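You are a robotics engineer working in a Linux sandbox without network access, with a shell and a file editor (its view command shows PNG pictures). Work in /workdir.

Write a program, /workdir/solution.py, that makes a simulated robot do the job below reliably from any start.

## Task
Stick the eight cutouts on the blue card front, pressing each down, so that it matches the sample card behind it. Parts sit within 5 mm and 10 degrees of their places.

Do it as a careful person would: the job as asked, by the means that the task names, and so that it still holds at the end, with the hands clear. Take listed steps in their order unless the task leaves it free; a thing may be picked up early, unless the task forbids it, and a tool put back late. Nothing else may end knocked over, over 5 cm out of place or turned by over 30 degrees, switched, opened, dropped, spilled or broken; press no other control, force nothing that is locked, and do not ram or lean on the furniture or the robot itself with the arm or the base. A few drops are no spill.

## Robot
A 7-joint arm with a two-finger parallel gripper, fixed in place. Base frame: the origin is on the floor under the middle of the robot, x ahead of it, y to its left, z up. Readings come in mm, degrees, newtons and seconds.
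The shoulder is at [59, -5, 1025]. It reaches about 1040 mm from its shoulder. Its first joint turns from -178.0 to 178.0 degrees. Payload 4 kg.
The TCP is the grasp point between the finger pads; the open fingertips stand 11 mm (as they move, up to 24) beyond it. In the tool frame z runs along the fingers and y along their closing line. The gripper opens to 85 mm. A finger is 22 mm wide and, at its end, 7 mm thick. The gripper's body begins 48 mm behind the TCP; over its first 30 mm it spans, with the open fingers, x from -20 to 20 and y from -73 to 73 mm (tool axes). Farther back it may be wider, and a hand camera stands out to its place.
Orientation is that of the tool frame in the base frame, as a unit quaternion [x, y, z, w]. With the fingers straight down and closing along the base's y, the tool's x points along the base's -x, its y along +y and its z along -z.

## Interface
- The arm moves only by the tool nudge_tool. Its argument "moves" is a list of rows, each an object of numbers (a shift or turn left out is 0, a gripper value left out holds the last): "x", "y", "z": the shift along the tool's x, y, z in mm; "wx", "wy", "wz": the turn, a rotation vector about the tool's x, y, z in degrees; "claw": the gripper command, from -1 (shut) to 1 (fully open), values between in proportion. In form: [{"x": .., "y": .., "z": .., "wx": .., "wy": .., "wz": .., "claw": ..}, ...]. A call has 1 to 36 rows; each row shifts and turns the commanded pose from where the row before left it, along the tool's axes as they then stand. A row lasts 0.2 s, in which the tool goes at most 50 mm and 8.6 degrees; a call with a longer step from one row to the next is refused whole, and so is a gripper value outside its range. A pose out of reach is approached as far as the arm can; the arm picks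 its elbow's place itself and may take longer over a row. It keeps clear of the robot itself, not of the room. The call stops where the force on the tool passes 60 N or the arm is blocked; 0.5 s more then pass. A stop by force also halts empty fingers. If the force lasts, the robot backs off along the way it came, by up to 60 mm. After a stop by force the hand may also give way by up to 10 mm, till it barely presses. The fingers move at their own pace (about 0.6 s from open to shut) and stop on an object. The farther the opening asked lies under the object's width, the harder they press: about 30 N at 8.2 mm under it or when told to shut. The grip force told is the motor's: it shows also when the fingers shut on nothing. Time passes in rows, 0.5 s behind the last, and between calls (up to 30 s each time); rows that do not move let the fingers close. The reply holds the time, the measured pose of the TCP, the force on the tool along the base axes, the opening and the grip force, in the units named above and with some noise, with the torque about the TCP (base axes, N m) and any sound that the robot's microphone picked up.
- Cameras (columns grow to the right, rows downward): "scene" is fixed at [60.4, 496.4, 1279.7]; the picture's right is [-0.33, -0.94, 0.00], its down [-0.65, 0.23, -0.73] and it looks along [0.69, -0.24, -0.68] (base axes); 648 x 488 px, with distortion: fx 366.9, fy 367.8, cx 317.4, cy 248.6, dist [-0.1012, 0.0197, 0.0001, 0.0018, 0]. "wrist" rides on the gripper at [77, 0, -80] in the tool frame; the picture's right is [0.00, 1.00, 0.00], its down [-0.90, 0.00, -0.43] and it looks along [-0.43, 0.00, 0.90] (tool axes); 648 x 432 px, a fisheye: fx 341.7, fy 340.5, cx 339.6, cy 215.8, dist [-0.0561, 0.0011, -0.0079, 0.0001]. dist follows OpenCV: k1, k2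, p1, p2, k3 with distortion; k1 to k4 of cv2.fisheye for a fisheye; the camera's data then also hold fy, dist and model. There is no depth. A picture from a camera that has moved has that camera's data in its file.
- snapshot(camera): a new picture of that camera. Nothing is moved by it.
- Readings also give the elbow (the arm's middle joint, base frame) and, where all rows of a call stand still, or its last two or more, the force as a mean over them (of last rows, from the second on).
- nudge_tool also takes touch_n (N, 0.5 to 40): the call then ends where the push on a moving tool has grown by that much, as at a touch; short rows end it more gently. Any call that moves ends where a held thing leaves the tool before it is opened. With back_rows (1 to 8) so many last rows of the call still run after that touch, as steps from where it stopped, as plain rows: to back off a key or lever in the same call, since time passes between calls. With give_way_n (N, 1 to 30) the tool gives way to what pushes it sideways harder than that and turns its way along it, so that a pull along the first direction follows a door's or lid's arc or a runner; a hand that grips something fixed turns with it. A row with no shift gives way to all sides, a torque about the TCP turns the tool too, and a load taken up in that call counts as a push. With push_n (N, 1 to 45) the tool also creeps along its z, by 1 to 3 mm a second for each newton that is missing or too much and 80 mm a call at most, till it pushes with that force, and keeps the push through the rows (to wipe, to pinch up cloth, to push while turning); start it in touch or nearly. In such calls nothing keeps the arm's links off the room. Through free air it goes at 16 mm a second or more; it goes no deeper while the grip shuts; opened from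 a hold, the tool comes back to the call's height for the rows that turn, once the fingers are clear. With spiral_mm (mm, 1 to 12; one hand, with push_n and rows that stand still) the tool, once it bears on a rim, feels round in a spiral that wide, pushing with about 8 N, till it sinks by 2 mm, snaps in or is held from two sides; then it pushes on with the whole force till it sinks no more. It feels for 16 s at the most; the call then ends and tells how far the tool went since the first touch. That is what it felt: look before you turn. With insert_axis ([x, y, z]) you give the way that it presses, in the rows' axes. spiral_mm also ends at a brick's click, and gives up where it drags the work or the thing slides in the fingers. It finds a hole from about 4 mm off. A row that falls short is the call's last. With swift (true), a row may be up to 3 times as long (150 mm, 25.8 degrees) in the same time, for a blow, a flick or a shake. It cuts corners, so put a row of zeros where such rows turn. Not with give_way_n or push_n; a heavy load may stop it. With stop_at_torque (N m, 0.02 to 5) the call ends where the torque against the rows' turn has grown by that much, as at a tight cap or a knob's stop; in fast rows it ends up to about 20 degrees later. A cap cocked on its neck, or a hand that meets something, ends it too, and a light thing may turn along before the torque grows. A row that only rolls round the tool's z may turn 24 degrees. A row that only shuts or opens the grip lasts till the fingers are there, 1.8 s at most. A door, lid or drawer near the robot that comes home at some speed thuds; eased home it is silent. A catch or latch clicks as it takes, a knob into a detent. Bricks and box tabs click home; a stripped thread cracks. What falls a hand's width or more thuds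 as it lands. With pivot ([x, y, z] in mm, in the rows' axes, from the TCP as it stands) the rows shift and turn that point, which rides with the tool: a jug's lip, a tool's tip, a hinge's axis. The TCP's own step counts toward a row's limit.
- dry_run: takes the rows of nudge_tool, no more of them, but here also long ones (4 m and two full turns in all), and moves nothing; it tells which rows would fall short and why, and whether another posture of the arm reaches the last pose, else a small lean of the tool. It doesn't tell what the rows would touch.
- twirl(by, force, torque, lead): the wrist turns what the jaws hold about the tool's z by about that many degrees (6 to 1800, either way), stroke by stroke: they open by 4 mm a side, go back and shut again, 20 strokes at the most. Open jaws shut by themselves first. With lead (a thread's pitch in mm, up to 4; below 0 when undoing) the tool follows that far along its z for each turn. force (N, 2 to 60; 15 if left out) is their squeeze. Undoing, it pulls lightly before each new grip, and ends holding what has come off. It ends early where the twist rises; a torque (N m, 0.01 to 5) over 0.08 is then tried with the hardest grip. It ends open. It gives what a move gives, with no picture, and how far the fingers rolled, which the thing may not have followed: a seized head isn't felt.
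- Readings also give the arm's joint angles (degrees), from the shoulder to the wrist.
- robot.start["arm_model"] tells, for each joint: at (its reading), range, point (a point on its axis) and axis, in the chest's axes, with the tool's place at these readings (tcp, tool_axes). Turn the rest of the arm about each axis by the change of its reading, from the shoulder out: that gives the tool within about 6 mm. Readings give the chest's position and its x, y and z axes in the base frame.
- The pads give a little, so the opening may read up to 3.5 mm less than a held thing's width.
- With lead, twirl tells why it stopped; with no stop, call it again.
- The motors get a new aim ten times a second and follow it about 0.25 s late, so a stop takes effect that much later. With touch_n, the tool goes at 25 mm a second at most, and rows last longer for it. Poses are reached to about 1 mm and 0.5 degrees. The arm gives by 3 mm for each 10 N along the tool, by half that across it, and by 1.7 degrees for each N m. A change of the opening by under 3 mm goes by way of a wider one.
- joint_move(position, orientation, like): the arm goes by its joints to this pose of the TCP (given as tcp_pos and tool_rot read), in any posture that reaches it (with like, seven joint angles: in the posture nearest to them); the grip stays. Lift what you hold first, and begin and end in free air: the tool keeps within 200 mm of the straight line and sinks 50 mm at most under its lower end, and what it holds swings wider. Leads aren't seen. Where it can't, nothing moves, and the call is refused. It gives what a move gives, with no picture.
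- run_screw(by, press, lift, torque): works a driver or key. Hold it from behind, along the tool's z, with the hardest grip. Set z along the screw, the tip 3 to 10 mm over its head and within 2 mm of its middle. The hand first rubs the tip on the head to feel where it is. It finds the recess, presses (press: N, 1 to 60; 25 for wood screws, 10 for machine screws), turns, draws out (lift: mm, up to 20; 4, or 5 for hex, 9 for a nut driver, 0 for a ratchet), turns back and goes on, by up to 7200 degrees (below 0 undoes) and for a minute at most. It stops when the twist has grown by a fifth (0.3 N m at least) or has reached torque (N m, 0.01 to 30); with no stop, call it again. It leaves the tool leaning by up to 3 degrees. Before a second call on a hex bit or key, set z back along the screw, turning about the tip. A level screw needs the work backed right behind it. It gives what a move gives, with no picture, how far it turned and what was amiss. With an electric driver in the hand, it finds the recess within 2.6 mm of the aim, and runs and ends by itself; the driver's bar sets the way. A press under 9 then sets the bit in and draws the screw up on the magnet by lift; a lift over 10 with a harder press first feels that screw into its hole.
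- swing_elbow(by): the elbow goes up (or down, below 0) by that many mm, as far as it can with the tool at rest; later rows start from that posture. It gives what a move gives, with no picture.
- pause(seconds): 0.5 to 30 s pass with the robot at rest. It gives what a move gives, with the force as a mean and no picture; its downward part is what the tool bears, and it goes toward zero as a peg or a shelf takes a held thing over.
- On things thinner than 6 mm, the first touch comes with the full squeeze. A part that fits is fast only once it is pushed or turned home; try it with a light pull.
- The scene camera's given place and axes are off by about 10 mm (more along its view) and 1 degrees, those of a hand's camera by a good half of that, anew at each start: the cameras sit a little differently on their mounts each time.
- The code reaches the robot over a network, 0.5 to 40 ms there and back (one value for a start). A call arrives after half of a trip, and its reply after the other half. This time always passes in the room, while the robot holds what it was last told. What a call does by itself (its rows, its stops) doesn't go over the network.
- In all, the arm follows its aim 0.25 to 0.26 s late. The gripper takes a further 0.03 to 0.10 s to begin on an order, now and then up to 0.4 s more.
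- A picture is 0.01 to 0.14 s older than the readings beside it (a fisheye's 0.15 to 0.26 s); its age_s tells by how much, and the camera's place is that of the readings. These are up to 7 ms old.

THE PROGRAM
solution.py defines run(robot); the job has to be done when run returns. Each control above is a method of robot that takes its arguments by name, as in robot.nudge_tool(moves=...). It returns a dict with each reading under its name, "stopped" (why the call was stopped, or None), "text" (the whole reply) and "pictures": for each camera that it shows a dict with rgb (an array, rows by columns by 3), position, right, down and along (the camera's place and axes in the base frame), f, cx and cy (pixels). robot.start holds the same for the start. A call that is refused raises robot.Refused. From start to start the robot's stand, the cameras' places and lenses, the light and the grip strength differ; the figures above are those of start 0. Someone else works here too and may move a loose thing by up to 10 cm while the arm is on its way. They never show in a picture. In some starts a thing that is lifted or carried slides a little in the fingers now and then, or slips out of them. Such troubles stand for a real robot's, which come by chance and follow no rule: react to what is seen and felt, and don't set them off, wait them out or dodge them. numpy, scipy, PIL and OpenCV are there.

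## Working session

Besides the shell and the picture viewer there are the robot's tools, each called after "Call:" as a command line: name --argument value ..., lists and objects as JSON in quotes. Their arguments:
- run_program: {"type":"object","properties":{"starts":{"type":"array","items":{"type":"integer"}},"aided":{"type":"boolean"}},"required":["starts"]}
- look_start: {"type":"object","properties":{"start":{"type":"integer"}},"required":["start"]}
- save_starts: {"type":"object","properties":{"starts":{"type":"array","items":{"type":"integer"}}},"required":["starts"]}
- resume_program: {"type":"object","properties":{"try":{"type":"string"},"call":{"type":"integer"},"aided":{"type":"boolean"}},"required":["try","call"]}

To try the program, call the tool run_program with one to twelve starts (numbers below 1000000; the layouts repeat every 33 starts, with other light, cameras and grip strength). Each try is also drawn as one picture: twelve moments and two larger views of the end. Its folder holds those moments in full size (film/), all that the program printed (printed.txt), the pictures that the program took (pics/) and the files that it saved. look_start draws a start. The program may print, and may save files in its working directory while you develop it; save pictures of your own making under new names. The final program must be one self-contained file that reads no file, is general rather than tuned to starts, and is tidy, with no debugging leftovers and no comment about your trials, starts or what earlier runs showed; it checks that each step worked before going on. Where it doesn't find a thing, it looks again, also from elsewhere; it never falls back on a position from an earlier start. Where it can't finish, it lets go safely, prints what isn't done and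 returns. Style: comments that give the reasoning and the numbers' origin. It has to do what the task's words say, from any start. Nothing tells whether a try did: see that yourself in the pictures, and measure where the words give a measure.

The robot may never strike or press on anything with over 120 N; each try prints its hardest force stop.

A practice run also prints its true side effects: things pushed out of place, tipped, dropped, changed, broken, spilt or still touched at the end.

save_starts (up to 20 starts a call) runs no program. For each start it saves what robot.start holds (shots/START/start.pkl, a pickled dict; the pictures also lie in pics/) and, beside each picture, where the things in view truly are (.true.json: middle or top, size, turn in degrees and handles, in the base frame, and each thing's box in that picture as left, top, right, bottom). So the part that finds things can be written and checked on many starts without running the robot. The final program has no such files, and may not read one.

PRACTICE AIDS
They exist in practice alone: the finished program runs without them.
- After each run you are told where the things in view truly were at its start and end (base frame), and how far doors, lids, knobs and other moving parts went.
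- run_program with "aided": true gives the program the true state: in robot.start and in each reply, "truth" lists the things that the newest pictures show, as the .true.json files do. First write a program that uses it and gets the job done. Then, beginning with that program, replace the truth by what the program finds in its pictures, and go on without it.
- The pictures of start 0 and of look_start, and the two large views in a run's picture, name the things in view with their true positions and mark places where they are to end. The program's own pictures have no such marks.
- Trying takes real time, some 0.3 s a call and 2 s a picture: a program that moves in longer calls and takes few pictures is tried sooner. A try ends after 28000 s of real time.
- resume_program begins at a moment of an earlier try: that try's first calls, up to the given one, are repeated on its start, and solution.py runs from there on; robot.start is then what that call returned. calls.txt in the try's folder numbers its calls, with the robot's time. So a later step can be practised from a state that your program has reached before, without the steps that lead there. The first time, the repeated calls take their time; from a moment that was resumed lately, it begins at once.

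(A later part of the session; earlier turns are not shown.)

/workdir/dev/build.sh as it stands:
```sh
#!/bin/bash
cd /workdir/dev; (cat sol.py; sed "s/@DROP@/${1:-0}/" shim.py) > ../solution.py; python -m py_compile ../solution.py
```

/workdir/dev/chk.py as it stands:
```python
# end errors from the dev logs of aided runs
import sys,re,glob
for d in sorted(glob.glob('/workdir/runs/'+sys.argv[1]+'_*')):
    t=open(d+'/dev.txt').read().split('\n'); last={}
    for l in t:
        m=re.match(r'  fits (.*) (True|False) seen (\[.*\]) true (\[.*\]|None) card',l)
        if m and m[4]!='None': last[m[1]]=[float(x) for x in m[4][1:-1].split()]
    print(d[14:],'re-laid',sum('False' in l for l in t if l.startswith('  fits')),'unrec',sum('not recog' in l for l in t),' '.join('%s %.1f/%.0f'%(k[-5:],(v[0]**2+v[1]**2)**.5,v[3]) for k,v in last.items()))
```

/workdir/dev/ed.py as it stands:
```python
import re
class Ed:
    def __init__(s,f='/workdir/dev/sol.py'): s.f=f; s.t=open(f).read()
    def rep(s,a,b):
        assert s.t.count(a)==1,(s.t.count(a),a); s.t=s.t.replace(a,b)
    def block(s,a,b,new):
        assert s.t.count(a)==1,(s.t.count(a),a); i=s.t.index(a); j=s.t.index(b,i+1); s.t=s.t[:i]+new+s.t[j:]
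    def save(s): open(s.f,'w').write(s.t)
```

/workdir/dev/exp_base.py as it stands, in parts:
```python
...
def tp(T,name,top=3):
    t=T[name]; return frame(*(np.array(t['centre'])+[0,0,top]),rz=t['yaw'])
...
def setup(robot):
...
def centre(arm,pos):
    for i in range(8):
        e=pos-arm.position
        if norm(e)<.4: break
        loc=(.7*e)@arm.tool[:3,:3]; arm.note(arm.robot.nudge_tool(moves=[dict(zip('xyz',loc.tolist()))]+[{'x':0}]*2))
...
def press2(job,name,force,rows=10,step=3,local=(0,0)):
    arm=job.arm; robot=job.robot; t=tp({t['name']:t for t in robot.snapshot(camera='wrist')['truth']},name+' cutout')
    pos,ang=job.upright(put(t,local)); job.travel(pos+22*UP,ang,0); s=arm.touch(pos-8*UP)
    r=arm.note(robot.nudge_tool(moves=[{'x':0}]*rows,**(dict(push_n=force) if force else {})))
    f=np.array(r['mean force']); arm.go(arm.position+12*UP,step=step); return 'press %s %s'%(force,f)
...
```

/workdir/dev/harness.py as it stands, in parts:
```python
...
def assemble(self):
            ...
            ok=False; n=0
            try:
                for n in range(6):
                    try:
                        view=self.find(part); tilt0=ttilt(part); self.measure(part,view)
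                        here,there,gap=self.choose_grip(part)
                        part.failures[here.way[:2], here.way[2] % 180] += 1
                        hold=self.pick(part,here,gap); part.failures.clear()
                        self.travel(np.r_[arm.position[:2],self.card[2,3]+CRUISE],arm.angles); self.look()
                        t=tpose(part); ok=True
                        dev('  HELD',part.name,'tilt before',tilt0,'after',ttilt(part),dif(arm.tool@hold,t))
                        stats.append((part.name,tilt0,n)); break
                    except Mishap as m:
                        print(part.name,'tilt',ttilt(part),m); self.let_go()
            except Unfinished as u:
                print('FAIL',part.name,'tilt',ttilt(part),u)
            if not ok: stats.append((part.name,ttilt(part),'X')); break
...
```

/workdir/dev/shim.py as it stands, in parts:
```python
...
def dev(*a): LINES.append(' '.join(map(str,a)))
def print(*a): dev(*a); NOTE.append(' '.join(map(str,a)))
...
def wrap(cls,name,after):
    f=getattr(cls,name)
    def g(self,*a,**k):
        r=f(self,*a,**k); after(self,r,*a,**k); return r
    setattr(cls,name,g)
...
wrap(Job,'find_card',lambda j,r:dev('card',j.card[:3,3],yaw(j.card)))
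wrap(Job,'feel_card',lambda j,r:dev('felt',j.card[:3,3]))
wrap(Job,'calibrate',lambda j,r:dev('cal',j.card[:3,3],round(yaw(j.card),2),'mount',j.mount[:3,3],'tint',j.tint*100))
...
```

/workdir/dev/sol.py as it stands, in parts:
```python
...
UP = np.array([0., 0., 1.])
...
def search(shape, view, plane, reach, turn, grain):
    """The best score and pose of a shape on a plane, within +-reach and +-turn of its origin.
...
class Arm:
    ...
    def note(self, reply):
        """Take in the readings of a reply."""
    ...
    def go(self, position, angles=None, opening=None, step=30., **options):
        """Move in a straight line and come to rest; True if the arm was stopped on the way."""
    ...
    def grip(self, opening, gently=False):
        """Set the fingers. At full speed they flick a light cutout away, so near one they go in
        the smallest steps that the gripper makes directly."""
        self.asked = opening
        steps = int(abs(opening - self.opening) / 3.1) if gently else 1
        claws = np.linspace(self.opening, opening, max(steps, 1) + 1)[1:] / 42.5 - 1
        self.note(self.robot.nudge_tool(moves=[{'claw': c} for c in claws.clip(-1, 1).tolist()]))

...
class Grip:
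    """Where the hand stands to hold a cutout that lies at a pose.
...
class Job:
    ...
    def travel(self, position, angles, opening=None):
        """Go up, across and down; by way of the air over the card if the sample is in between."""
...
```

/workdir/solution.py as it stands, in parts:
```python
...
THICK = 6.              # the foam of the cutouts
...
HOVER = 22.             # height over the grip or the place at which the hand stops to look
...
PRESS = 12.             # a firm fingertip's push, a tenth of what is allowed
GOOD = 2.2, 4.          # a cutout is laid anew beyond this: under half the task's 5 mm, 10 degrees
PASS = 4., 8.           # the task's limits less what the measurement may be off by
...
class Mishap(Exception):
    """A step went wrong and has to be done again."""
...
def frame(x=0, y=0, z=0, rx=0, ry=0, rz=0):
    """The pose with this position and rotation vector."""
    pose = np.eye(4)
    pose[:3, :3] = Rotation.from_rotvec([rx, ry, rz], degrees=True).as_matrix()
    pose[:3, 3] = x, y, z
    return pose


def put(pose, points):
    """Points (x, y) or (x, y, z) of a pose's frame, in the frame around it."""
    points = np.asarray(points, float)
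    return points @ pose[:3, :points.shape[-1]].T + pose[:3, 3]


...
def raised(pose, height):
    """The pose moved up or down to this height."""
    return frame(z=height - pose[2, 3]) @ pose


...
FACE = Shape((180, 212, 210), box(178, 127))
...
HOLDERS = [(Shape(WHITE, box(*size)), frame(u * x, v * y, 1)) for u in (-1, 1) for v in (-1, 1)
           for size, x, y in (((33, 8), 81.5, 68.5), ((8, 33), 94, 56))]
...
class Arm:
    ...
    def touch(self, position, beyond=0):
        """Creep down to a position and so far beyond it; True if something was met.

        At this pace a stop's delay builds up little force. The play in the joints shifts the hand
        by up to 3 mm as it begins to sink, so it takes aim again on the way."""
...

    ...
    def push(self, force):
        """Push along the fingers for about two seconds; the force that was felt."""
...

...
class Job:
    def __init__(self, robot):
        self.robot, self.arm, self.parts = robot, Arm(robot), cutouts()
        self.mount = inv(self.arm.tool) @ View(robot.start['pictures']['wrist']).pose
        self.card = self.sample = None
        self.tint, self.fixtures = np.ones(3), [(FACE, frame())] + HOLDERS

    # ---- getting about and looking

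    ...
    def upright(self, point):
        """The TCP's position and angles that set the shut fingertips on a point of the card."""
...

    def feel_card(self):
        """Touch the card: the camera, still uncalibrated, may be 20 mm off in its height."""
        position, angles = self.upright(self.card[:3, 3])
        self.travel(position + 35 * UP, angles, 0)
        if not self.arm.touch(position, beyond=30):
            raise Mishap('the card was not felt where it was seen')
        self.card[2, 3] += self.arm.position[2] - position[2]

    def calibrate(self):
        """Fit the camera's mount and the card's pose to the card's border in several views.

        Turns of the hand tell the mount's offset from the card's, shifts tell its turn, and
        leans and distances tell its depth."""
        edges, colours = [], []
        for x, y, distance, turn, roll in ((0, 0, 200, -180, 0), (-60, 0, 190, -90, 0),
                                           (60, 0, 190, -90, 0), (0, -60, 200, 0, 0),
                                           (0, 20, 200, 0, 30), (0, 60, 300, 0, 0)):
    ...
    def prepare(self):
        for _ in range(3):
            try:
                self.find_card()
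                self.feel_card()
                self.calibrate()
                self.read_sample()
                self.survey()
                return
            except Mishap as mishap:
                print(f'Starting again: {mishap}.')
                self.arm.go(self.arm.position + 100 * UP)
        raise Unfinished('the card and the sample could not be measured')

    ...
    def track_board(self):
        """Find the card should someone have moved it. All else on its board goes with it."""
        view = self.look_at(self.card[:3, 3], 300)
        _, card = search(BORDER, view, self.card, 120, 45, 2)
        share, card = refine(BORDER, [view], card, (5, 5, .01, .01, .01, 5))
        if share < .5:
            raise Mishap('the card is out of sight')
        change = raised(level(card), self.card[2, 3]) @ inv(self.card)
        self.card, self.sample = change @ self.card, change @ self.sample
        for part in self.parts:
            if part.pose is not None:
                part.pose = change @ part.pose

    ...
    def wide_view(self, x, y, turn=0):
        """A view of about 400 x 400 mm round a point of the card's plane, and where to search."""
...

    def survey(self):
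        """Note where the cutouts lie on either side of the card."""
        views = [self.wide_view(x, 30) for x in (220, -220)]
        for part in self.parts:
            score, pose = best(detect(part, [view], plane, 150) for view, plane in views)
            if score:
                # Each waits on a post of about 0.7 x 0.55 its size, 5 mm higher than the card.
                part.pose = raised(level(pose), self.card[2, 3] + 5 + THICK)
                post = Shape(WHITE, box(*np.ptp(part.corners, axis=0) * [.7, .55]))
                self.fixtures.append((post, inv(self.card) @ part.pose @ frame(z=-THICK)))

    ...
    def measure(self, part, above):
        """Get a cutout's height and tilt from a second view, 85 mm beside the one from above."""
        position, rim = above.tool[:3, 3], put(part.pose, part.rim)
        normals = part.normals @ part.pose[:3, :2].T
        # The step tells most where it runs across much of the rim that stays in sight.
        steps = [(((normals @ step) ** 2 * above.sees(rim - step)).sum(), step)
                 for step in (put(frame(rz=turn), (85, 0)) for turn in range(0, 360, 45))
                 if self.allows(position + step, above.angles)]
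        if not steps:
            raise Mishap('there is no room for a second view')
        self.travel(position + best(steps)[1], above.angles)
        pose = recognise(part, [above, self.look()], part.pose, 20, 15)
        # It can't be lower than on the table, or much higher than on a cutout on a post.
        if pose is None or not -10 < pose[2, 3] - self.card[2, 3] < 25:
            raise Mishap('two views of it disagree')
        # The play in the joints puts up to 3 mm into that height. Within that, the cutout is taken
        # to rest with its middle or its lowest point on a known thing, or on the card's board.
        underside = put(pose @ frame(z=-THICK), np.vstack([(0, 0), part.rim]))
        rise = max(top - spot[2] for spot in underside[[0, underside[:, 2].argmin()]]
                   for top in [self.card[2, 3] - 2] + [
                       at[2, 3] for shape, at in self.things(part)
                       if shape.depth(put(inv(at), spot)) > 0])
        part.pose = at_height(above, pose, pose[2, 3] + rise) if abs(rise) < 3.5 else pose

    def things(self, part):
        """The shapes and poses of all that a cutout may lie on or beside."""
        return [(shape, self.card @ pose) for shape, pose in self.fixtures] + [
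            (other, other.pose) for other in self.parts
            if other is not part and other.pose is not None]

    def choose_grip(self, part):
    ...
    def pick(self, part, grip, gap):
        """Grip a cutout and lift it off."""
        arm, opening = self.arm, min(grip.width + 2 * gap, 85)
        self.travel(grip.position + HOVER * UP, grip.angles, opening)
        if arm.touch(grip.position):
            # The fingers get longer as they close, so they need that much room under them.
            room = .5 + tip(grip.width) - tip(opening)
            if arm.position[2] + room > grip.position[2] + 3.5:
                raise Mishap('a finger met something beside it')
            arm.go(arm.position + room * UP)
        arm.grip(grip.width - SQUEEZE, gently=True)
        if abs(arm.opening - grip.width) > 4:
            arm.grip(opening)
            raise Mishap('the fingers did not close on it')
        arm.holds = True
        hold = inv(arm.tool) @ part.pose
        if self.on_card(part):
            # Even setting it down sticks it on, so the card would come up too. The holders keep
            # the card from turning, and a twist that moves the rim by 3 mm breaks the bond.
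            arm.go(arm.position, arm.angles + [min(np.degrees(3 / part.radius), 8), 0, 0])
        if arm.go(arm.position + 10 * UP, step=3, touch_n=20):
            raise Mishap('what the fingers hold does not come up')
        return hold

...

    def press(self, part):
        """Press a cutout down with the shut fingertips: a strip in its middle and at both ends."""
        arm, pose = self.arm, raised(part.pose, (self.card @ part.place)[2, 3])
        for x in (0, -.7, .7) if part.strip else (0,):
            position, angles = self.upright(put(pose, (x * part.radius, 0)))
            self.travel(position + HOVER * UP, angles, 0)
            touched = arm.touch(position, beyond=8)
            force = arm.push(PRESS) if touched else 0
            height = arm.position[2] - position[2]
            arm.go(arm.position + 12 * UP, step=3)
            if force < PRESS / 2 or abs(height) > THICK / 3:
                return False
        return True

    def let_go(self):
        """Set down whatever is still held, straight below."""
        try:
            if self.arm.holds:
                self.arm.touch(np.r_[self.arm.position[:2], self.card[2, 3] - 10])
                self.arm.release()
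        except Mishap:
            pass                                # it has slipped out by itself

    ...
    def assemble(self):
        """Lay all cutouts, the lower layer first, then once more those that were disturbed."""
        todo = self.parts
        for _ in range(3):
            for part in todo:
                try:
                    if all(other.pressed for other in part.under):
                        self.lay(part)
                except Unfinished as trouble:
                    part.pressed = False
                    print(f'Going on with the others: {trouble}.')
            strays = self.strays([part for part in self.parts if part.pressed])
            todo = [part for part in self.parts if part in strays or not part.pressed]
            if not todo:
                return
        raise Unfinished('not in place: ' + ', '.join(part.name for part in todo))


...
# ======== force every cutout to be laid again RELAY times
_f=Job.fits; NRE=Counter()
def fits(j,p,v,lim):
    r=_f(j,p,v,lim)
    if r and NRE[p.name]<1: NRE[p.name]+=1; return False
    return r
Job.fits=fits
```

Call:
run_program --starts '[55,57,54,60]' --aided true

```text
start 55: the program ran to its end; ended at 824 s after 475 calls; force stops 0; side effects: none; picture: runs/037_start55/film.png
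truly, at the start (base frame, mm): sand bank cutout middle [396.0, 445.0, 759.0], turned -45.0 degrees; wave cutout middle [700.0, 141.0, 759.0], turned -45.0 degrees; turtle body cutout middle [739.0, 216.0, 759.0], turned -45.0 degrees; seaweed cutout middle [802.0, 152.0, 759.0], turned -45.0 degrees; fish cutout middle [480.0, 467.0, 759.0], turned -45.0 degrees; turtle shell cutout middle [417.0, 530.0, 759.0], turned -45.0 degrees; greeting cutout middle [499.0, 548.0, 759.0], turned -45.0 degrees; seashell cutout middle [809.0, 251.0, 759.0], turned -45.0 degrees; blue card front middle [580.0, 325.0, 750.0], turned -45.0 degrees; card project board middle [615.0, 361.0, 748.0], turned -45.0 degrees; sample card middle [689.0, 434.0, 807.0], turned -45.0 degrees
truly, at the end (base frame, mm): sand bank cutout middle [550.0, 295.0, 754.0], turned -44.0 degrees; wave cutout middle [613.0, 359.0, 754.0], turned -45.0 degrees; turtle body cutout middle [578.0, 330.0, 754.0], turned -33.0 degrees; seaweed cutout middle [532.0, 374.0, 754.0], turned -45.0 degrees; fish cutout middle [625.0, 286.0, 754.0], turned -45.0 degrees; turtle shell cutout middle [576.0, 333.0, 760.0], turned -34.0 degrees; greeting cutout middle [523.0, 319.0, 760.0], turned -45.0 degrees; seashell cutout middle [586.0, 258.0, 760.0], turned -45.0 degrees; blue card front middle [580.0, 326.0, 750.0], turned -45.0 degrees; card project board middle [615.0, 361.0, 748.0], turned -45.0 degrees; sample card middle [689.0, 435.0, 807.0], turned -45.0 degrees
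All eight cutouts are pressed down in their places.
cpu 72 pictures 76 fmax 14

start 57: the program ran to its end; ended at 796 s after 475 calls; force stops 0; side effects: none; picture: runs/037_start57/film.png
truly, at the start (base frame, mm): sand bank cutout middle [361.0, 410.0, 759.0], turned -45.0 degrees; wave cutout middle [665.0, 106.0, 759.0], turned -45.0 degrees; turtle body cutout middle [703.0, 181.0, 759.0], turned -45.0 degrees; seaweed cutout middle [767.0, 116.0, 759.0], turned -45.0 degrees; fish cutout middle [445.0, 432.0, 759.0], turned -45.0 degrees; turtle shell cutout middle [382.0, 495.0, 759.0], turned -45.0 degrees; greeting cutout middle [463.0, 513.0, 759.0], turned -45.0 degrees; seashell cutout middle [774.0, 215.0, 759.0], turned -45.0 degrees
truly, at the end (base frame, mm): sand bank cutout middle [515.0, 260.0, 754.0], turned -45.0 degrees; wave cutout middle [578.0, 323.0, 754.0], turned -45.0 degrees; turtle body cutout middle [544.0, 296.0, 754.0], turned -33.0 degrees; seaweed cutout middle [497.0, 340.0, 754.0], turned -45.0 degrees; fish cutout middle [591.0, 250.0, 754.0], turned -45.0 degrees; turtle shell cutout middle [541.0, 298.0, 760.0], turned -33.0 degrees; greeting cutout middle [490.0, 282.0, 760.0], turned -45.0 degrees; seashell cutout middle [550.0, 222.0, 760.0], turned -46.0 degrees; blue card front middle [545.0, 290.0, 750.0], turned -45.0 degrees; card project board middle [580.0, 325.0, 748.0], turned -45.0 degrees; sample card middle [654.0, 399.0, 807.0], turned -45.0 degrees
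All eight cutouts are pressed down in their places.
cpu 71 pictures 76 fmax 14

start 54: the program ran to its end; ended at 828 s after 475 calls; force stops 0; side effects: none; picture: runs/037_start54/film.png
truly, at the start (base frame, mm): sand bank cutout middle [431.0, 339.0, 759.0], turned -45.0 degrees; wave cutout middle [735.0, 35.0, 759.0], turned -45.0 degrees; turtle body cutout middle [774.0, 110.0, 759.0], turned -45.0 degrees; seaweed cutout middle [838.0, 46.0, 759.0], turned -45.0 degrees; fish cutout middle [516.0, 361.0, 759.0], turned -45.0 degrees; turtle shell cutout middle [453.0, 424.0, 759.0], turned -45.0 degrees; greeting cutout middle [534.0, 442.0, 759.0], turned -45.0 degrees; seashell cutout middle [845.0, 145.0, 759.0], turned -45.0 degrees; blue card front middle [615.0, 219.0, 750.0], turned -45.0 degrees; card project board middle [651.0, 255.0, 748.0], turned -45.0 degrees; sample card middle [724.0, 328.0, 807.0], turned -45.0 degrees
truly, at the end (base frame, mm): sand bank cutout middle [586.0, 188.0, 754.0], turned -45.0 degrees; wave cutout middle [649.0, 253.0, 754.0], turned -45.0 degrees; turtle body cutout middle [614.0, 223.0, 754.0], turned -33.0 degrees; seaweed cutout middle [567.0, 268.0, 754.0], turned -45.0 degrees; fish cutout middle [661.0, 181.0, 754.0], turned -45.0 degrees; turtle shell cutout middle [611.0, 227.0, 760.0], turned -33.0 degrees; greeting cutout middle [559.0, 212.0, 760.0], turned -45.0 degrees; seashell cutout middle [621.0, 149.0, 760.0], turned -44.0 degrees; blue card front middle [616.0, 219.0, 750.0], turned -45.0 degrees; card project board middle [651.0, 255.0, 748.0], turned -45.0 degrees; sample card middle [725.0, 329.0, 807.0], turned -45.0 degrees
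All eight cutouts are pressed down in their places.
cpu 73 pictures 76 fmax 14

start 60: the program ran to its end; ended at 822 s after 477 calls; force stops 0; side effects: none; picture: runs/037_start60/film.png
truly, at the start (base frame, mm): sand bank cutout middle [396.0, 375.0, 759.0], turned -45.0 degrees; wave cutout middle [700.0, 71.0, 759.0], turned -45.0 degrees; turtle body cutout middle [739.0, 145.0, 759.0], turned -45.0 degrees; seaweed cutout middle [802.0, 81.0, 759.0], turned -45.0 degrees; fish cutout middle [480.0, 396.0, 759.0], turned -45.0 degrees; turtle shell cutout middle [417.0, 460.0, 759.0], turned -45.0 degrees; greeting cutout middle [499.0, 477.0, 759.0], turned -45.0 degrees; seashell cutout middle [809.0, 180.0, 759.0], turned -45.0 degrees; blue card front middle [580.0, 255.0, 750.0], turned -45.0 degrees; card project board middle [615.0, 290.0, 748.0], turned -45.0 degrees
truly, at the end (base frame, mm): sand bank cutout middle [551.0, 223.0, 754.0], turned -45.0 degrees; wave cutout middle [614.0, 288.0, 754.0], turned -45.0 degrees; turtle body cutout middle [580.0, 259.0, 754.0], turned -33.0 degrees; seaweed cutout middle [532.0, 302.0, 754.0], turned -45.0 degrees; fish cutout middle [626.0, 215.0, 754.0], turned -45.0 degrees; turtle shell cutout middle [575.0, 262.0, 760.0], turned -33.0 degrees; greeting cutout middle [522.0, 245.0, 760.0], turned -45.0 degrees; seashell cutout middle [586.0, 187.0, 760.0], turned -45.0 degrees; blue card front middle [581.0, 255.0, 750.0], turned -45.0 degrees; card project board middle [616.0, 290.0, 748.0], turned -45.0 degrees; sample card middle [689.0, 364.0, 807.0], turned -45.0 degrees
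All eight cutouts are pressed down in their places.
cpu 74 pictures 76 fmax 15
```

```bash
cd /workdir/dev; grep -h "hand:" ../runs/037_*/dev.txt | sed 's/.*cardz//' | sort | uniq -c; python chk.py 037; cat > chk3.py <<'EOF'
import sys,re,glob,numpy as np
np.set_printoptions(precision=2,suppress=True,linewidth=200)
f=lambda s:[float(x) for x in s.strip('[] ').split()]
R=[];P=[];K=[]
for d in sorted(glob.glob('/workdir/runs/'+sys.argv[1]+'_*')):
    t=open(d+'/dev.txt').read().split('\n')
    for i,l in enumerate(t):
        m=re.match(r'  touch (\d+) (\w+) (\[.*\]) F (\[.*\])',l)
        if not m: continue
        if m[1]=='0': K.append(f(m[3])+[m[2]=='True'])
        elif t[i+1].startswith('  push'): P.append(f(m[3]))
        elif t[i+1].startswith('  fits'):
            s=re.search(r'seen (\[.*?\])',t[i+1]); e=f(m[3]); c=np.sqrt(.5)
            R.append([c*(e[0]-e[1]),c*(e[0]+e[1]),e[2]]+f(s[1])[:2])
R,P,K=map(np.array,(R,P,K))
print('set down: tcp err u v z, seen u v: mean',R.mean(0),'sd',R.std(0),'max r',np.sort(np.hypot(R[:,3],R[:,4]))[-6:],'n',len(R))
print('corr',np.corrcoef(R[:,0],R[:,3])[0,1],np.corrcoef(R[:,1],R[:,4])[0,1])
print('press mean',P.mean(0),'sd',P.std(0)); print('pick mean',K.mean(0),'sd',K.std(0),'max',abs(K).max(0))
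EOF
python chk3.py 037
```

```text
     63  [749.0, 751.0]
037_start54 re-laid 0 unrec 0  bank 1.7/-0 wave 1.7/-0  body 1.0/-0 aweed 0.6/0 fish 1.2/-0 shell 0.9/0 eting 1.6/180 shell 1.5/2
037_start55 re-laid 0 unrec 0  bank 0.9/1 wave 0.4/-0  body 1.8/-0 aweed 0.5/0 fish 0.7/-0 shell 0.4/-1 eting 1.3/-180 shell 1.5/-1
037_start57 re-laid 0 unrec 0  bank 1.4/0 wave 0.5/-0  body 1.3/-0 aweed 1.6/0 fish 1.3/0 shell 0.8/-0 eting 1.7/0 shell 0.8/1
037_start60 re-laid 0 unrec 1  bank 1.6/-0 wave 1.6/-1  body 0.5/-0 aweed 0.4/-0 fish 0.8/-0 shell 0.6/-1 eting 1.5/180 shell 1.6/0
set down: tcp err u v z, seen u v: mean [0.02 0.14 0.14 0.02 0.1 ] sd [0.55 0.54 0.71 0.67 0.65] max r [1.48 1.53 1.55 1.61 1.73 2.06] n 64
corr 0.6390418103852101 0.6309428547749595
press mean [0.11 0.04 0.05] sd [0.46 0.48 0.11]
pick mean [-0.    0.07  0.18  0.  ] sd [0.6  0.54 0.56 0.  ] max [1.7 1.2 1.8 0. ]
```

```bash
cd /workdir/dev; grep -n snapshot ../runs/036_start56/calls.txt | tail -8; cat >> exp_base.py <<'EOF'
def lift2(job,name,way,tag,gap=1.7):
    arm=job.arm; robot=job.robot
    def tr(): return {t['name']:t for t in robot.snapshot(camera='wrist')['truth']}
    T=tr(); p=job.P[name]; p.pose=tp(T,name+' cutout')
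    g=Grip(arm,p,p.pose,way,0); pos=g.position+1.2*UP
    job.travel(pos+22*UP,g.angles,g.width+2*gap); centre(arm,pos+12*UP)
    for h in (8,6,4,2,0):
        centre(arm,pos+h*UP); f=robot.nudge_tool(moves=[{'x':0}]*3)['mean force']
        if f[2]>1.5: print(name,'blocked at',h); arm.go(pos+25*UP); return False
    for w in np.arange(g.width+2*gap-3.05,g.width-6.5,-3.05):
        r=arm.note(robot.nudge_tool(moves=[{'claw':w/42.5-1}]+[{'x':0}]*4))
    for i in range(4): r=arm.note(robot.nudge_tool(moves=[{'z':-1}]+[{'x':0}]*3))
    T=tr(); up=T['blue card front']['centre'][2]-750
    print(tag,'CARD UP',up,'part z',T[name+' cutout']['centre'][2])
    if up>1:
        centre(arm,pos+2.5*UP); centre(arm,pos+.7*UP)
        arm.go(arm.position,arm.angles+[5,0,0]); arm.go(pos+3*UP); arm.go(arm.position,arm.angles-[5,0,0])
    centre(arm,pos+1.8*UP); arm.grip(g.width+2*gap,gently=True); arm.go(pos+25*UP)
EOF
cat > exp2.py <<'EOF'
def run(robot):
    job,T=setup(robot); n='turtle body'; way=(0,0,-102)
    lift2(job,n,way,'as laid')
    for i in range(2):
        lift2(job,n,way,'control')
        lift2(job,n,way,press2(job,'turtle shell',12))
EOF
cat sol.py exp_base.py exp2.py > ../solution.py
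```

```text
120:120 233.9 s snapshot
127:127 247.4 s snapshot
128:128 248.0 s snapshot
129:129 248.1 s snapshot
195:195 332.0 s snapshot
196:196 332.0 s snapshot
221:221 370.7 s snapshot
222:222 370.7 s snapshot
```

Call:
resume_program --try "036_start56" --call 127 --aided true

```text
start 56: the program ran to its end; ended at 644 s after 334 calls; force stops 0; side effects: none; picture: runs/038_start56/film.png
truly, at the start (base frame, mm): sand bank cutout middle [396.0, 375.0, 759.0], turned -45.0 degrees; wave cutout middle [700.0, 71.0, 759.0], turned -45.0 degrees; turtle body cutout middle [739.0, 145.0, 759.0], turned -45.0 degrees; seaweed cutout middle [802.0, 81.0, 759.0], turned -45.0 degrees; fish cutout middle [480.0, 396.0, 759.0], turned -45.0 degrees; turtle shell cutout middle [417.0, 460.0, 759.0], turned -45.0 degrees; greeting cutout middle [499.0, 477.0, 759.0], turned -45.0 degrees; seashell cutout middle [809.0, 180.0, 759.0], turned -45.0 degrees; blue card front middle [580.0, 255.0, 750.0], turned -45.0 degrees; card project board middle [615.0, 290.0, 748.0], turned -45.0 degrees; sample card middle [689.0, 364.0, 807.0], turned -45.0 degrees
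truly, at the end (base frame, mm): sand bank cutout middle [396.0, 375.0, 759.0], turned -45.0 degrees; wave cutout middle [700.0, 71.0, 759.0], turned -45.0 degrees; turtle body cutout middle [577.0, 260.0, 754.0], turned -30.0 degrees; seaweed cutout middle [530.0, 302.0, 754.0], turned -43.0 degrees; fish cutout middle [625.0, 216.0, 754.0], turned -45.0 degrees; turtle shell cutout middle [579.0, 265.0, 760.0], turned -31.0 degrees; greeting cutout middle [499.0, 477.0, 759.0], turned -45.0 degrees; seashell cutout middle [810.0, 180.0, 759.0], turned -45.0 degrees; blue card front middle [581.0, 255.0, 750.0], turned -45.0 degrees; card project board middle [615.0, 290.0, 748.0], turned -45.0 degrees; sample card middle [689.0, 364.0, 807.0], turned -45.0 degrees
as laid CARD UP 4.0 part z 758.0
control CARD UP 0.0 part z 757.0
press 12 [-3.5 -2.4 11.2] CARD UP 0.0 part z 758.0
control CARD UP 0.0 part z 758.0
press 12 [-3.7 -2.3 11. ] CARD UP 4.0 part z 758.0
```

```bash
cd /workdir/dev; python - <<'EOF'
import re,glob,numpy as np
nom={'sand bank':(-215,-45),'wave':(215,-45),'turtle body':(190,35),'seaweed':(280,35),'fish':(-170,30),'turtle shell':(-260,30),'greeting':(-215,100),'seashell':(215,110)}
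n=0
for f in sorted(glob.glob('/workdir/runs/*/dev.txt')):
    seen=set(); n+=1
    for l in open(f):
        m=re.search(r'measure (.*) err .* at \[(.*)\]',l)
        if m and m[1] not in seen:
            seen.add(m[1]); v=[float(x) for x in m[2].split()]
            if np.hypot(v[0]-nom[m[1]][0],v[1]-nom[m[1]][1])>9: print(f[14:-8],m[1],v)
print(n)
EOF
python - <<'EOF'
import sys; sys.path.insert(0,'/workdir/dev')
from ed import Ed
e=Ed()
e.rep('''        self.card = self.sample = None
        self.tint, self.fixtures = np.ones(3), [(FACE, frame())] + HOLDERS
''','''        self.card = self.sample = None
        # The seat is the card's pose as it lay in its holders; fixtures are given in that frame.
        self.seat, self.fixtures, self.tint = None, [], np.ones(3)
''')
e.block("    def feel_card(self):","    def calibrate(self):",'''    def feel_card(self, *spots):
        """Get the card's height by touching these bare spots of it."""
        rises = []
        for spot in spots:
            position, angles = self.upright(put(self.card, spot))
            # The camera, while still uncalibrated, may be 20 mm off in that height.
            self.travel(position + 35 * UP, angles, 0)
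            if not self.arm.touch(position, beyond=30):
                raise Mishap('the card was not felt where it was seen')
            rises.append(self.arm.position[2] - position[2])
        self.card = frame(z=np.mean(rises)) @ self.card

''')
e.rep("                self.feel_card()\n","                self.feel_card((0, 0))\n")
e.rep("        self.card, self.sample = change @ self.card, change @ self.sample\n","        self.card, self.seat, self.sample = change @ [self.card, self.seat, self.sample]\n")
e.rep('''        views = [self.wide_view(x, 30) for x in (220, -220)]
''','''        self.seat, self.fixtures = self.card, list(HOLDERS)
        views = [self.wide_view(x, 30) for x in (220, -220)]
''')
e.rep("self.fixtures.append((post, inv(self.card) @ part.pose @ frame(z=-THICK)))","self.fixtures.append((post, inv(self.seat) @ part.pose @ frame(z=-THICK)))")
e.rep("for top in [self.card[2, 3] - 2] + [","for top in [self.seat[2, 3] - 2] + [")
e.rep('''        return [(shape, self.card @ pose) for shape, pose in self.fixtures] + [
            (other, other.pose) for other in self.parts
            if other is not part and other.pose is not None]
''','''        return ([(FACE, self.card)] + [(shape, self.seat @ pose) for shape, pose in self.fixtures]
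                + [(other, other.pose) for other in self.parts
                   if other is not part and other.pose is not None])
''')
e.block("    def press(self, part):","    def let_go(self):",'''    def press(self, part):
        """Press a cutout down with the shut fingertips, a strip in its middle and at both ends.

        False if it gave no support or felt too high or low to be lying flat in its layer."""
        def flat():
            return abs(top - (self.card @ part.place)[2, 3]) < THICK / 3

        arm, pose = self.arm, raised(part.pose, (self.card @ part.place)[2, 3])
        for x in (0, -.7, .7) if part.strip else (0,):
            position, angles = self.upright(put(pose, (x * part.radius, 0)))
            self.travel(position + HOVER * UP, angles, 0)
            force = arm.push(PRESS) if arm.touch(position, beyond=8) else 0
            top = pose[2, 3] + arm.position[2] - position[2]
            arm.go(arm.position + 12 * UP, step=3)
            if not flat():
                # The card itself may have got onto its holders. Its short sides stay bare.
                self.feel_card((-93, 0), (93, 0))
            if force < PRESS / 2 or not flat():
                return False
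        return True

''')
e.rep('''            strays = self.strays([part''','''            # A nudge of a few newtons loosens a cutout without moving it, so all are pressed once
            # more, the covered ones through those that lie on them.
            for part in self.parts:
                if part.pressed and not any(part in other.under for other in self.parts):
                    part.pressed = self.press(part)
            strays = self.strays([part''')
e.rep("GOOD = 2.2, 4.          # a cutout is laid anew beyond this: under half the task's 5 mm, 10 degrees","GOOD = 2.5, 5.          # a cutout is laid anew beyond this: half the task's 5 mm and 10 degrees")
e.save()
t=open('shim.py').read()
t=t.replace("wrap(Job,'feel_card',lambda j,r:","wrap(Job,'feel_card',lambda j,r,*a:")
open('shim.py','w').write(t)
EOF
./build.sh 0; python - <<'EOF'
t=open('/workdir/solution.py').read()
t=t.replace("arm.angles + [min(np.degrees(3 / part.radius), 8), 0, 0])","arm.angles)")
t+='''
_f=Job.fits; NRE=Counter()
def fits(j,p,v,lim):
    r=_f(j,p,v,lim)
    cz=TRUTH['blue card front']['centre'][2]
    if r and p.name in('turtle body','wave') and NRE[p.name]<3 and cz<752: NRE[p.name]+=1; return False
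    return r
Job.fits=fits
'''
open('/workdir/solution.py','w').write(t)
EOF
```

```text
31
```

Call:
run_program --starts '[55,57,61]' --aided true

```text
start 55: the program ran to its end; ended at 891 s after 504 calls; force stops 0; side effects: none; picture: runs/039_start55/film.png
truly, at the start (base frame, mm): sand bank cutout middle [396.0, 445.0, 759.0], turned -45.0 degrees; wave cutout middle [700.0, 141.0, 759.0], turned -45.0 degrees; turtle body cutout middle [739.0, 216.0, 759.0], turned -45.0 degrees; seaweed cutout middle [802.0, 152.0, 759.0], turned -45.0 degrees; fish cutout middle [480.0, 467.0, 759.0], turned -45.0 degrees; turtle shell cutout middle [417.0, 530.0, 759.0], turned -45.0 degrees; greeting cutout middle [499.0, 548.0, 759.0], turned -45.0 degrees; seashell cutout middle [809.0, 251.0, 759.0], turned -45.0 degrees; blue card front middle [580.0, 325.0, 750.0], turned -45.0 degrees; card project board middle [615.0, 361.0, 748.0], turned -45.0 degrees; sample card middle [689.0, 434.0, 807.0], turned -45.0 degrees
truly, at the end (base frame, mm): sand bank cutout middle [549.0, 296.0, 756.0], turned -45.0 degrees; wave cutout middle [612.0, 360.0, 756.0], turned -45.0 degrees; turtle body cutout middle [580.0, 330.0, 756.0], turned -33.0 degrees; seaweed cutout middle [531.0, 376.0, 757.0], turned -45.0 degrees; fish cutout middle [624.0, 287.0, 754.0], turned -45.0 degrees; turtle shell cutout middle [575.0, 335.0, 762.0], turned -32.0 degrees; greeting cutout middle [523.0, 320.0, 762.0], turned -45.0 degrees; seashell cutout middle [582.0, 258.0, 761.0], turned -46.0 degrees; blue card front middle [580.0, 327.0, 751.0], turned -45.0 degrees; card project board middle [616.0, 361.0, 748.0], turned -45.0 degrees;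 sample card middle [690.0, 435.0, 807.0], turned -45.0 degrees
All eight cutouts are pressed down in their places.
cpu 79 pictures 70 fmax 14

start 57: the program ran to its end; ended at 2645 s after 1474 calls; force stops 0; side effects: none; picture: runs/039_start57/film.png
truly, at the start (base frame, mm): sand bank cutout middle [361.0, 410.0, 759.0], turned -45.0 degrees; wave cutout middle [665.0, 106.0, 759.0], turned -45.0 degrees; turtle body cutout middle [703.0, 181.0, 759.0], turned -45.0 degrees; seaweed cutout middle [767.0, 116.0, 759.0], turned -45.0 degrees; fish cutout middle [445.0, 432.0, 759.0], turned -45.0 degrees; turtle shell cutout middle [382.0, 495.0, 759.0], turned -45.0 degrees; greeting cutout middle [463.0, 513.0, 759.0], turned -45.0 degrees; seashell cutout middle [774.0, 215.0, 759.0], turned -45.0 degrees
truly, at the end (base frame, mm): sand bank cutout middle [531.0, 252.0, 757.0], turned -45.0 degrees; wave cutout middle [594.0, 317.0, 757.0], turned -44.0 degrees; turtle body cutout middle [560.0, 293.0, 757.0], turned -32.0 degrees; seaweed cutout middle [513.0, 331.0, 757.0], turned -44.0 degrees; fish cutout middle [607.0, 246.0, 757.0], turned -44.0 degrees; turtle shell cutout middle [556.0, 293.0, 763.0], turned -32.0 degrees; greeting cutout middle [504.0, 277.0, 763.0], turned -44.0 degrees; seashell cutout middle [568.0, 217.0, 763.0], turned -44.0 degrees; blue card front middle [563.0, 285.0, 753.0], turned -44.0 degrees; card project board middle [581.0, 326.0, 748.0], turned -45.0 degrees; sample card middle [655.0, 400.0, 807.0], turned -45.0 degrees
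Trying the turtle body again: the fingers did not close on it. x2; Trying the turtle body again: a finger met something beside it. x4; Going on with the others: the turtle body would not stay in its place. x2; Stopped: not in place: turtle body, turtle shell. Not done: turtle body, turtle shell.
cpu 154 pictures 165 fmax 14

start 61: the program ran to its end; ended at 909 s after 515 calls; force stops 0; side effects: none; picture: runs/039_start61/film.png
truly, at the start (base frame, mm): sand bank cutout middle [361.0, 410.0, 759.0], turned -45.0 degrees; wave cutout middle [665.0, 106.0, 759.0], turned -45.0 degrees; turtle body cutout middle [703.0, 181.0, 759.0], turned -45.0 degrees; seaweed cutout middle [767.0, 116.0, 759.0], turned -45.0 degrees; fish cutout middle [445.0, 432.0, 759.0], turned -45.0 degrees; turtle shell cutout middle [382.0, 495.0, 759.0], turned -45.0 degrees; greeting cutout middle [463.0, 513.0, 759.0], turned -45.0 degrees; seashell cutout middle [774.0, 215.0, 759.0], turned -45.0 degrees; blue card front middle [544.0, 290.0, 750.0], turned -45.0 degrees; card project board middle [580.0, 325.0, 748.0], turned -45.0 degrees
truly, at the end (base frame, mm): sand bank cutout middle [515.0, 260.0, 754.0], turned -45.0 degrees; wave cutout middle [580.0, 322.0, 754.0], turned -45.0 degrees; turtle body cutout middle [546.0, 295.0, 754.0], turned -33.0 degrees; seaweed cutout middle [498.0, 338.0, 754.0], turned -44.0 degrees; fish cutout middle [590.0, 251.0, 754.0], turned -45.0 degrees; turtle shell cutout middle [541.0, 295.0, 760.0], turned -33.0 degrees; greeting cutout middle [489.0, 280.0, 760.0], turned -45.0 degrees; seashell cutout middle [550.0, 220.0, 760.0], turned -45.0 degrees; blue card front middle [546.0, 290.0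, 750.0], turned -45.0 degrees; card project board middle [580.0, 326.0, 748.0], turned -45.0 degrees; sample card middle [654.0, 399.0, 807.0], turned -45.0 degrees
All eight cutouts are pressed down in their places.
cpu 81 pictures 71 fmax 14
```

```bash
cd /workdir/dev; ./build.sh 1
```

```text
(no output)
```

Call:
run_program --starts '[62,63,64,65,66,67]' --aided true

```text
start 62: the program ran to its end; ended at 987 s after 531 calls; force stops 0; side effects: none; picture: runs/040_start62/film.png
truly, at the start (base frame, mm): sand bank cutout middle [361.0, 339.0, 759.0], turned -45.0 degrees; wave cutout middle [665.0, 35.0, 759.0], turned -45.0 degrees; turtle body cutout middle [703.0, 110.0, 759.0], turned -45.0 degrees; seaweed cutout middle [767.0, 46.0, 759.0], turned -45.0 degrees; fish cutout middle [445.0, 361.0, 759.0], turned -45.0 degrees; turtle shell cutout middle [382.0, 424.0, 759.0], turned -45.0 degrees; greeting cutout middle [463.0, 442.0, 759.0], turned -45.0 degrees; seashell cutout middle [774.0, 145.0, 759.0], turned -45.0 degrees; blue card front middle [544.0, 219.0, 750.0], turned -45.0 degrees; card project board middle [580.0, 255.0, 748.0], turned -45.0 degrees; sample card middle [654.0, 328.0, 807.0], turned -45.0 degrees
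truly, at the end (base frame, mm): sand bank cutout middle [514.0, 189.0, 754.0], turned -45.0 degrees; wave cutout middle [579.0, 252.0, 754.0], turned -45.0 degrees; turtle body cutout middle [545.0, 224.0, 754.0], turned -33.0 degrees; seaweed cutout middle [498.0, 269.0, 754.0], turned -45.0 degrees; fish cutout middle [591.0, 181.0, 754.0], turned -45.0 degrees; turtle shell cutout middle [540.0, 227.0, 760.0], turned -34.0 degrees; greeting cutout middle [489.0, 209.0, 760.0], turned -45.0 degrees; seashell cutout middle [551.0, 150.0, 760.0], turned -45.0 degrees; blue card front middle [546.0, 219.0, 750.0], turned -45.0 degrees; card project board middle [580.0, 255.0, 748.0], turned -45.0 degrees; sample card middle [654.0, 329.0, 807.0], turned -45.0 degrees
All eight cutouts are pressed down in their places.
cpu 109 pictures 93 fmax 15

start 63: the program ran to its end; ended at 1148 s after 606 calls; force stops 0; side effects: none; picture: runs/040_start63/film.png
truly, at the start (base frame, mm): sand bank cutout middle [396.0, 375.0, 759.0], turned -45.0 degrees; wave cutout middle [700.0, 71.0, 759.0], turned -45.0 degrees; turtle body cutout middle [739.0, 145.0, 759.0], turned -45.0 degrees; seaweed cutout middle [802.0, 81.0, 759.0], turned -45.0 degrees; fish cutout middle [480.0, 396.0, 759.0], turned -45.0 degrees; turtle shell cutout middle [417.0, 460.0, 759.0], turned -45.0 degrees; greeting cutout middle [499.0, 477.0, 759.0], turned -45.0 degrees; seashell cutout middle [809.0, 180.0, 759.0], turned -45.0 degrees; blue card front middle [580.0, 255.0, 750.0], turned -45.0 degrees; card project board middle [615.0, 290.0, 748.0], turned -45.0 degrees
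truly, at the end (base frame, mm): sand bank cutout middle [549.0, 221.0, 754.0], turned -45.0 degrees; wave cutout middle [614.0, 287.0, 754.0], turned -45.0 degrees; turtle body cutout middle [580.0, 258.0, 754.0], turned -33.0 degrees; seaweed cutout middle [533.0, 304.0, 754.0], turned -45.0 degrees; fish cutout middle [625.0, 216.0, 754.0], turned -45.0 degrees; turtle shell cutout middle [577.0, 262.0, 760.0], turned -33.0 degrees; greeting cutout middle [524.0, 246.0, 760.0], turned -45.0 degrees; seashell cutout middle [585.0, 185.0, 760.0], turned -46.0 degrees; blue card front middle [581.0, 255.0, 750.0], turned -45.0 degrees; card project board middle [616.0, 290.0, 748.0], turned -45.0 degrees; sample card middle [690.0, 364.0, 807.0], turned -45.0 degrees
All eight cutouts are pressed down in their places.
cpu 145 pictures 100 fmax 14

start 64: the program ran to its end; ended at 1144 s after 608 calls; force stops 0; side effects: none; picture: runs/040_start64/film.png
truly, at the start (base frame, mm): sand bank cutout middle [361.0, 410.0, 759.0], turned -45.0 degrees; wave cutout middle [665.0, 106.0, 759.0], turned -45.0 degrees; turtle body cutout middle [703.0, 181.0, 759.0], turned -45.0 degrees; seaweed cutout middle [767.0, 116.0, 759.0], turned -45.0 degrees; fish cutout middle [445.0, 432.0, 759.0], turned -45.0 degrees; turtle shell cutout middle [382.0, 495.0, 759.0], turned -45.0 degrees; greeting cutout middle [463.0, 513.0, 759.0], turned -45.0 degrees; seashell cutout middle [774.0, 215.0, 759.0], turned -45.0 degrees; blue card front middle [544.0, 290.0, 750.0], turned -45.0 degrees; card project board middle [580.0, 325.0, 748.0], turned -45.0 degrees
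truly, at the end (base frame, mm): sand bank cutout middle [514.0, 259.0, 754.0], turned -46.0 degrees; wave cutout middle [579.0, 322.0, 754.0], turned -45.0 degrees; turtle body cutout middle [545.0, 296.0, 754.0], turned -33.0 degrees; seaweed cutout middle [498.0, 339.0, 754.0], turned -45.0 degrees; fish cutout middle [590.0, 252.0, 754.0], turned -45.0 degrees; turtle shell cutout middle [541.0, 297.0, 760.0], turned -33.0 degrees; greeting cutout middle [489.0, 283.0, 760.0], turned -45.0 degrees; seashell cutout middle [550.0, 221.0, 760.0], turned -45.0 degrees; blue card front middle [546.0, 290.0, 750.0], turned -45.0 degrees; card project board middle [580.0, 326.0, 748.0], turned -45.0 degrees; sample card middle [654.0, 399.0, 807.0], turned -45.0 degrees
Trying the wave again: two views of it disagree.; All eight cutouts are pressed down in their places.
cpu 144 pictures 104 fmax 14

start 65: the program ran to its end; ended at 1290 s after 680 calls; force stops 0; side effects: none; picture: runs/040_start65/film.png
truly, at the start (base frame, mm): sand bank cutout middle [361.0, 339.0, 759.0], turned -45.0 degrees; wave cutout middle [665.0, 35.0, 759.0], turned -45.0 degrees; turtle body cutout middle [703.0, 110.0, 759.0], turned -45.0 degrees; seaweed cutout middle [767.0, 46.0, 759.0], turned -45.0 degrees; fish cutout middle [445.0, 361.0, 759.0], turned -45.0 degrees; turtle shell cutout middle [382.0, 424.0, 759.0], turned -45.0 degrees; greeting cutout middle [463.0, 442.0, 759.0], turned -45.0 degrees; seashell cutout middle [774.0, 145.0, 759.0], turned -45.0 degrees; blue card front middle [544.0, 219.0, 750.0], turned -45.0 degrees; card project board middle [580.0, 255.0, 748.0], turned -45.0 degrees; sample card middle [654.0, 328.0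, 807.0], turned -45.0 degrees
truly, at the end (base frame, mm): sand bank cutout middle [513.0, 188.0, 754.0], turned -43.0 degrees; wave cutout middle [579.0, 251.0, 754.0], turned -45.0 degrees; turtle body cutout middle [545.0, 224.0, 754.0], turned -33.0 degrees; seaweed cutout middle [496.0, 269.0, 754.0], turned -39.0 degrees; fish cutout middle [591.0, 180.0, 754.0], turned -45.0 degrees; turtle shell cutout middle [540.0, 228.0, 760.0], turned -33.0 degrees; greeting cutout middle [490.0, 212.0, 760.0], turned -45.0 degrees; seashell cutout middle [549.0, 150.0, 760.0], turned -43.0 degrees; blue card front middle [546.0, 219.0, 750.0], turned -45.0 degrees; card project board middle [580.0, 255.0, 748.0], turned -45.0 degrees; sample card middle [654.0, 329.0, 807.0], turned -45.0 degrees
Trying the sand bank again: the fingers did not close on it.; Trying the seashell again: a finger met something beside it. x5;    STOP 611 stopped in row 3: the held thing left the tool; the commanded pose is ; All eight cutouts are pressed down in their places.
cpu 191 pictures 117 fmax 15

start 66: the program ran to its end; ended at 3461 s after 1962 calls; force stops 0; side effects: none; picture: runs/040_start66/film.png
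truly, at the start (base frame, mm): sand bank cutout middle [361.0, 481.0, 759.0], turned -45.0 degrees; wave cutout middle [665.0, 177.0, 759.0], turned -45.0 degrees; turtle body cutout middle [703.0, 251.0, 759.0], turned -45.0 degrees; seaweed cutout middle [767.0, 187.0, 759.0], turned -45.0 degrees; fish cutout middle [445.0, 502.0, 759.0], turned -45.0 degrees; turtle shell cutout middle [382.0, 566.0, 759.0], turned -45.0 degrees; greeting cutout middle [463.0, 583.0, 759.0], turned -45.0 degrees; seashell cutout middle [774.0, 286.0, 759.0], turned -45.0 degrees
truly, at the end (base frame, mm): sand bank cutout middle [514.0, 330.0, 754.0], turned -45.0 degrees; wave cutout middle [579.0, 395.0, 754.0], turned -45.0 degrees; turtle body cutout middle [546.0, 367.0, 754.0], turned -33.0 degrees; seaweed cutout middle [583.0, 338.0, 754.0], turned -43.0 degrees; fish cutout middle [591.0, 316.0, 762.0], turned -37.0 degrees; turtle shell cutout middle [541.0, 369.0, 760.0], turned -33.0 degrees; greeting cutout middle [489.0, 354.0, 760.0], turned -45.0 degrees; seashell cutout middle [551.0, 293.0, 760.0], turned -46.0 degrees; blue card front middle [546.0, 362.0, 750.0], turned -45.0 degrees; card project board middle [581.0, 397.0, 748.0], turned -45.0 degrees; sample card middle [655.0, 471.0, 807.0], turned -45.0 degrees
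Trying the seaweed again: a finger met something beside it. x58; Going on with the others: the seaweed would not stay in its place. x3; Going on with the others: the fish would not stay in its place. x2; Trying the seaweed again: the fingers did not close on it.; Going on with the others: the fish was not found.; Stopped: not in place: seaweed, fish. Not done: seaweed, fish.
cpu 273 pictures 308 fmax 15

start 67: the program ran to its end; ended at 981 s after 530 calls; force stops 0; side effects: none; picture: runs/040_start67/film.png
truly, at the start (base frame, mm): sand bank cutout middle [325.0, 445.0, 759.0], turned -45.0 degrees; wave cutout middle [629.0, 141.0, 759.0], turned -45.0 degrees; turtle body cutout middle [668.0, 216.0, 759.0], turned -45.0 degrees; seaweed cutout middle [731.0, 152.0, 759.0], turned -45.0 degrees; fish cutout middle [410.0, 467.0, 759.0], turned -45.0 degrees; turtle shell cutout middle [346.0, 530.0, 759.0], turned -45.0 degrees; greeting cutout middle [428.0, 548.0, 759.0], turned -45.0 degrees; seashell cutout middle [739.0, 251.0, 759.0], turned -45.0 degrees; blue card front middle [509.0, 325.0, 750.0], turned -45.0 degrees; card project board middle [544.0, 361.0, 748.0], turned -45.0 degrees; sample card middle [618.0, 434.0, 807.0], turned -45.0 degrees
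truly, at the end (base frame, mm): sand bank cutout middle [480.0, 295.0, 754.0], turned -45.0 degrees; wave cutout middle [543.0, 358.0, 754.0], turned -45.0 degrees; turtle body cutout middle [510.0, 331.0, 754.0], turned -33.0 degrees; seaweed cutout middle [462.0, 374.0, 754.0], turned -45.0 degrees; fish cutout middle [556.0, 287.0, 754.0], turned -45.0 degrees; turtle shell cutout middle [505.0, 335.0, 760.0], turned -33.0 degrees; greeting cutout middle [455.0, 317.0, 760.0], turned -45.0 degrees; seashell cutout middle [517.0, 257.0, 760.0], turned -45.0 degrees; blue card front middle [510.0, 326.0, 750.0], turned -45.0 degrees; card project board middle [545.0, 361.0, 748.0], turned -45.0 degrees; sample card middle [619.0, 435.0, 807.0], turned -45.0 degrees
   STOP 374 stopped in row 6: the held thing left the tool; the commanded pose is ; All eight cutouts are pressed down in their places.
cpu 128 pictures 98 fmax 15
```

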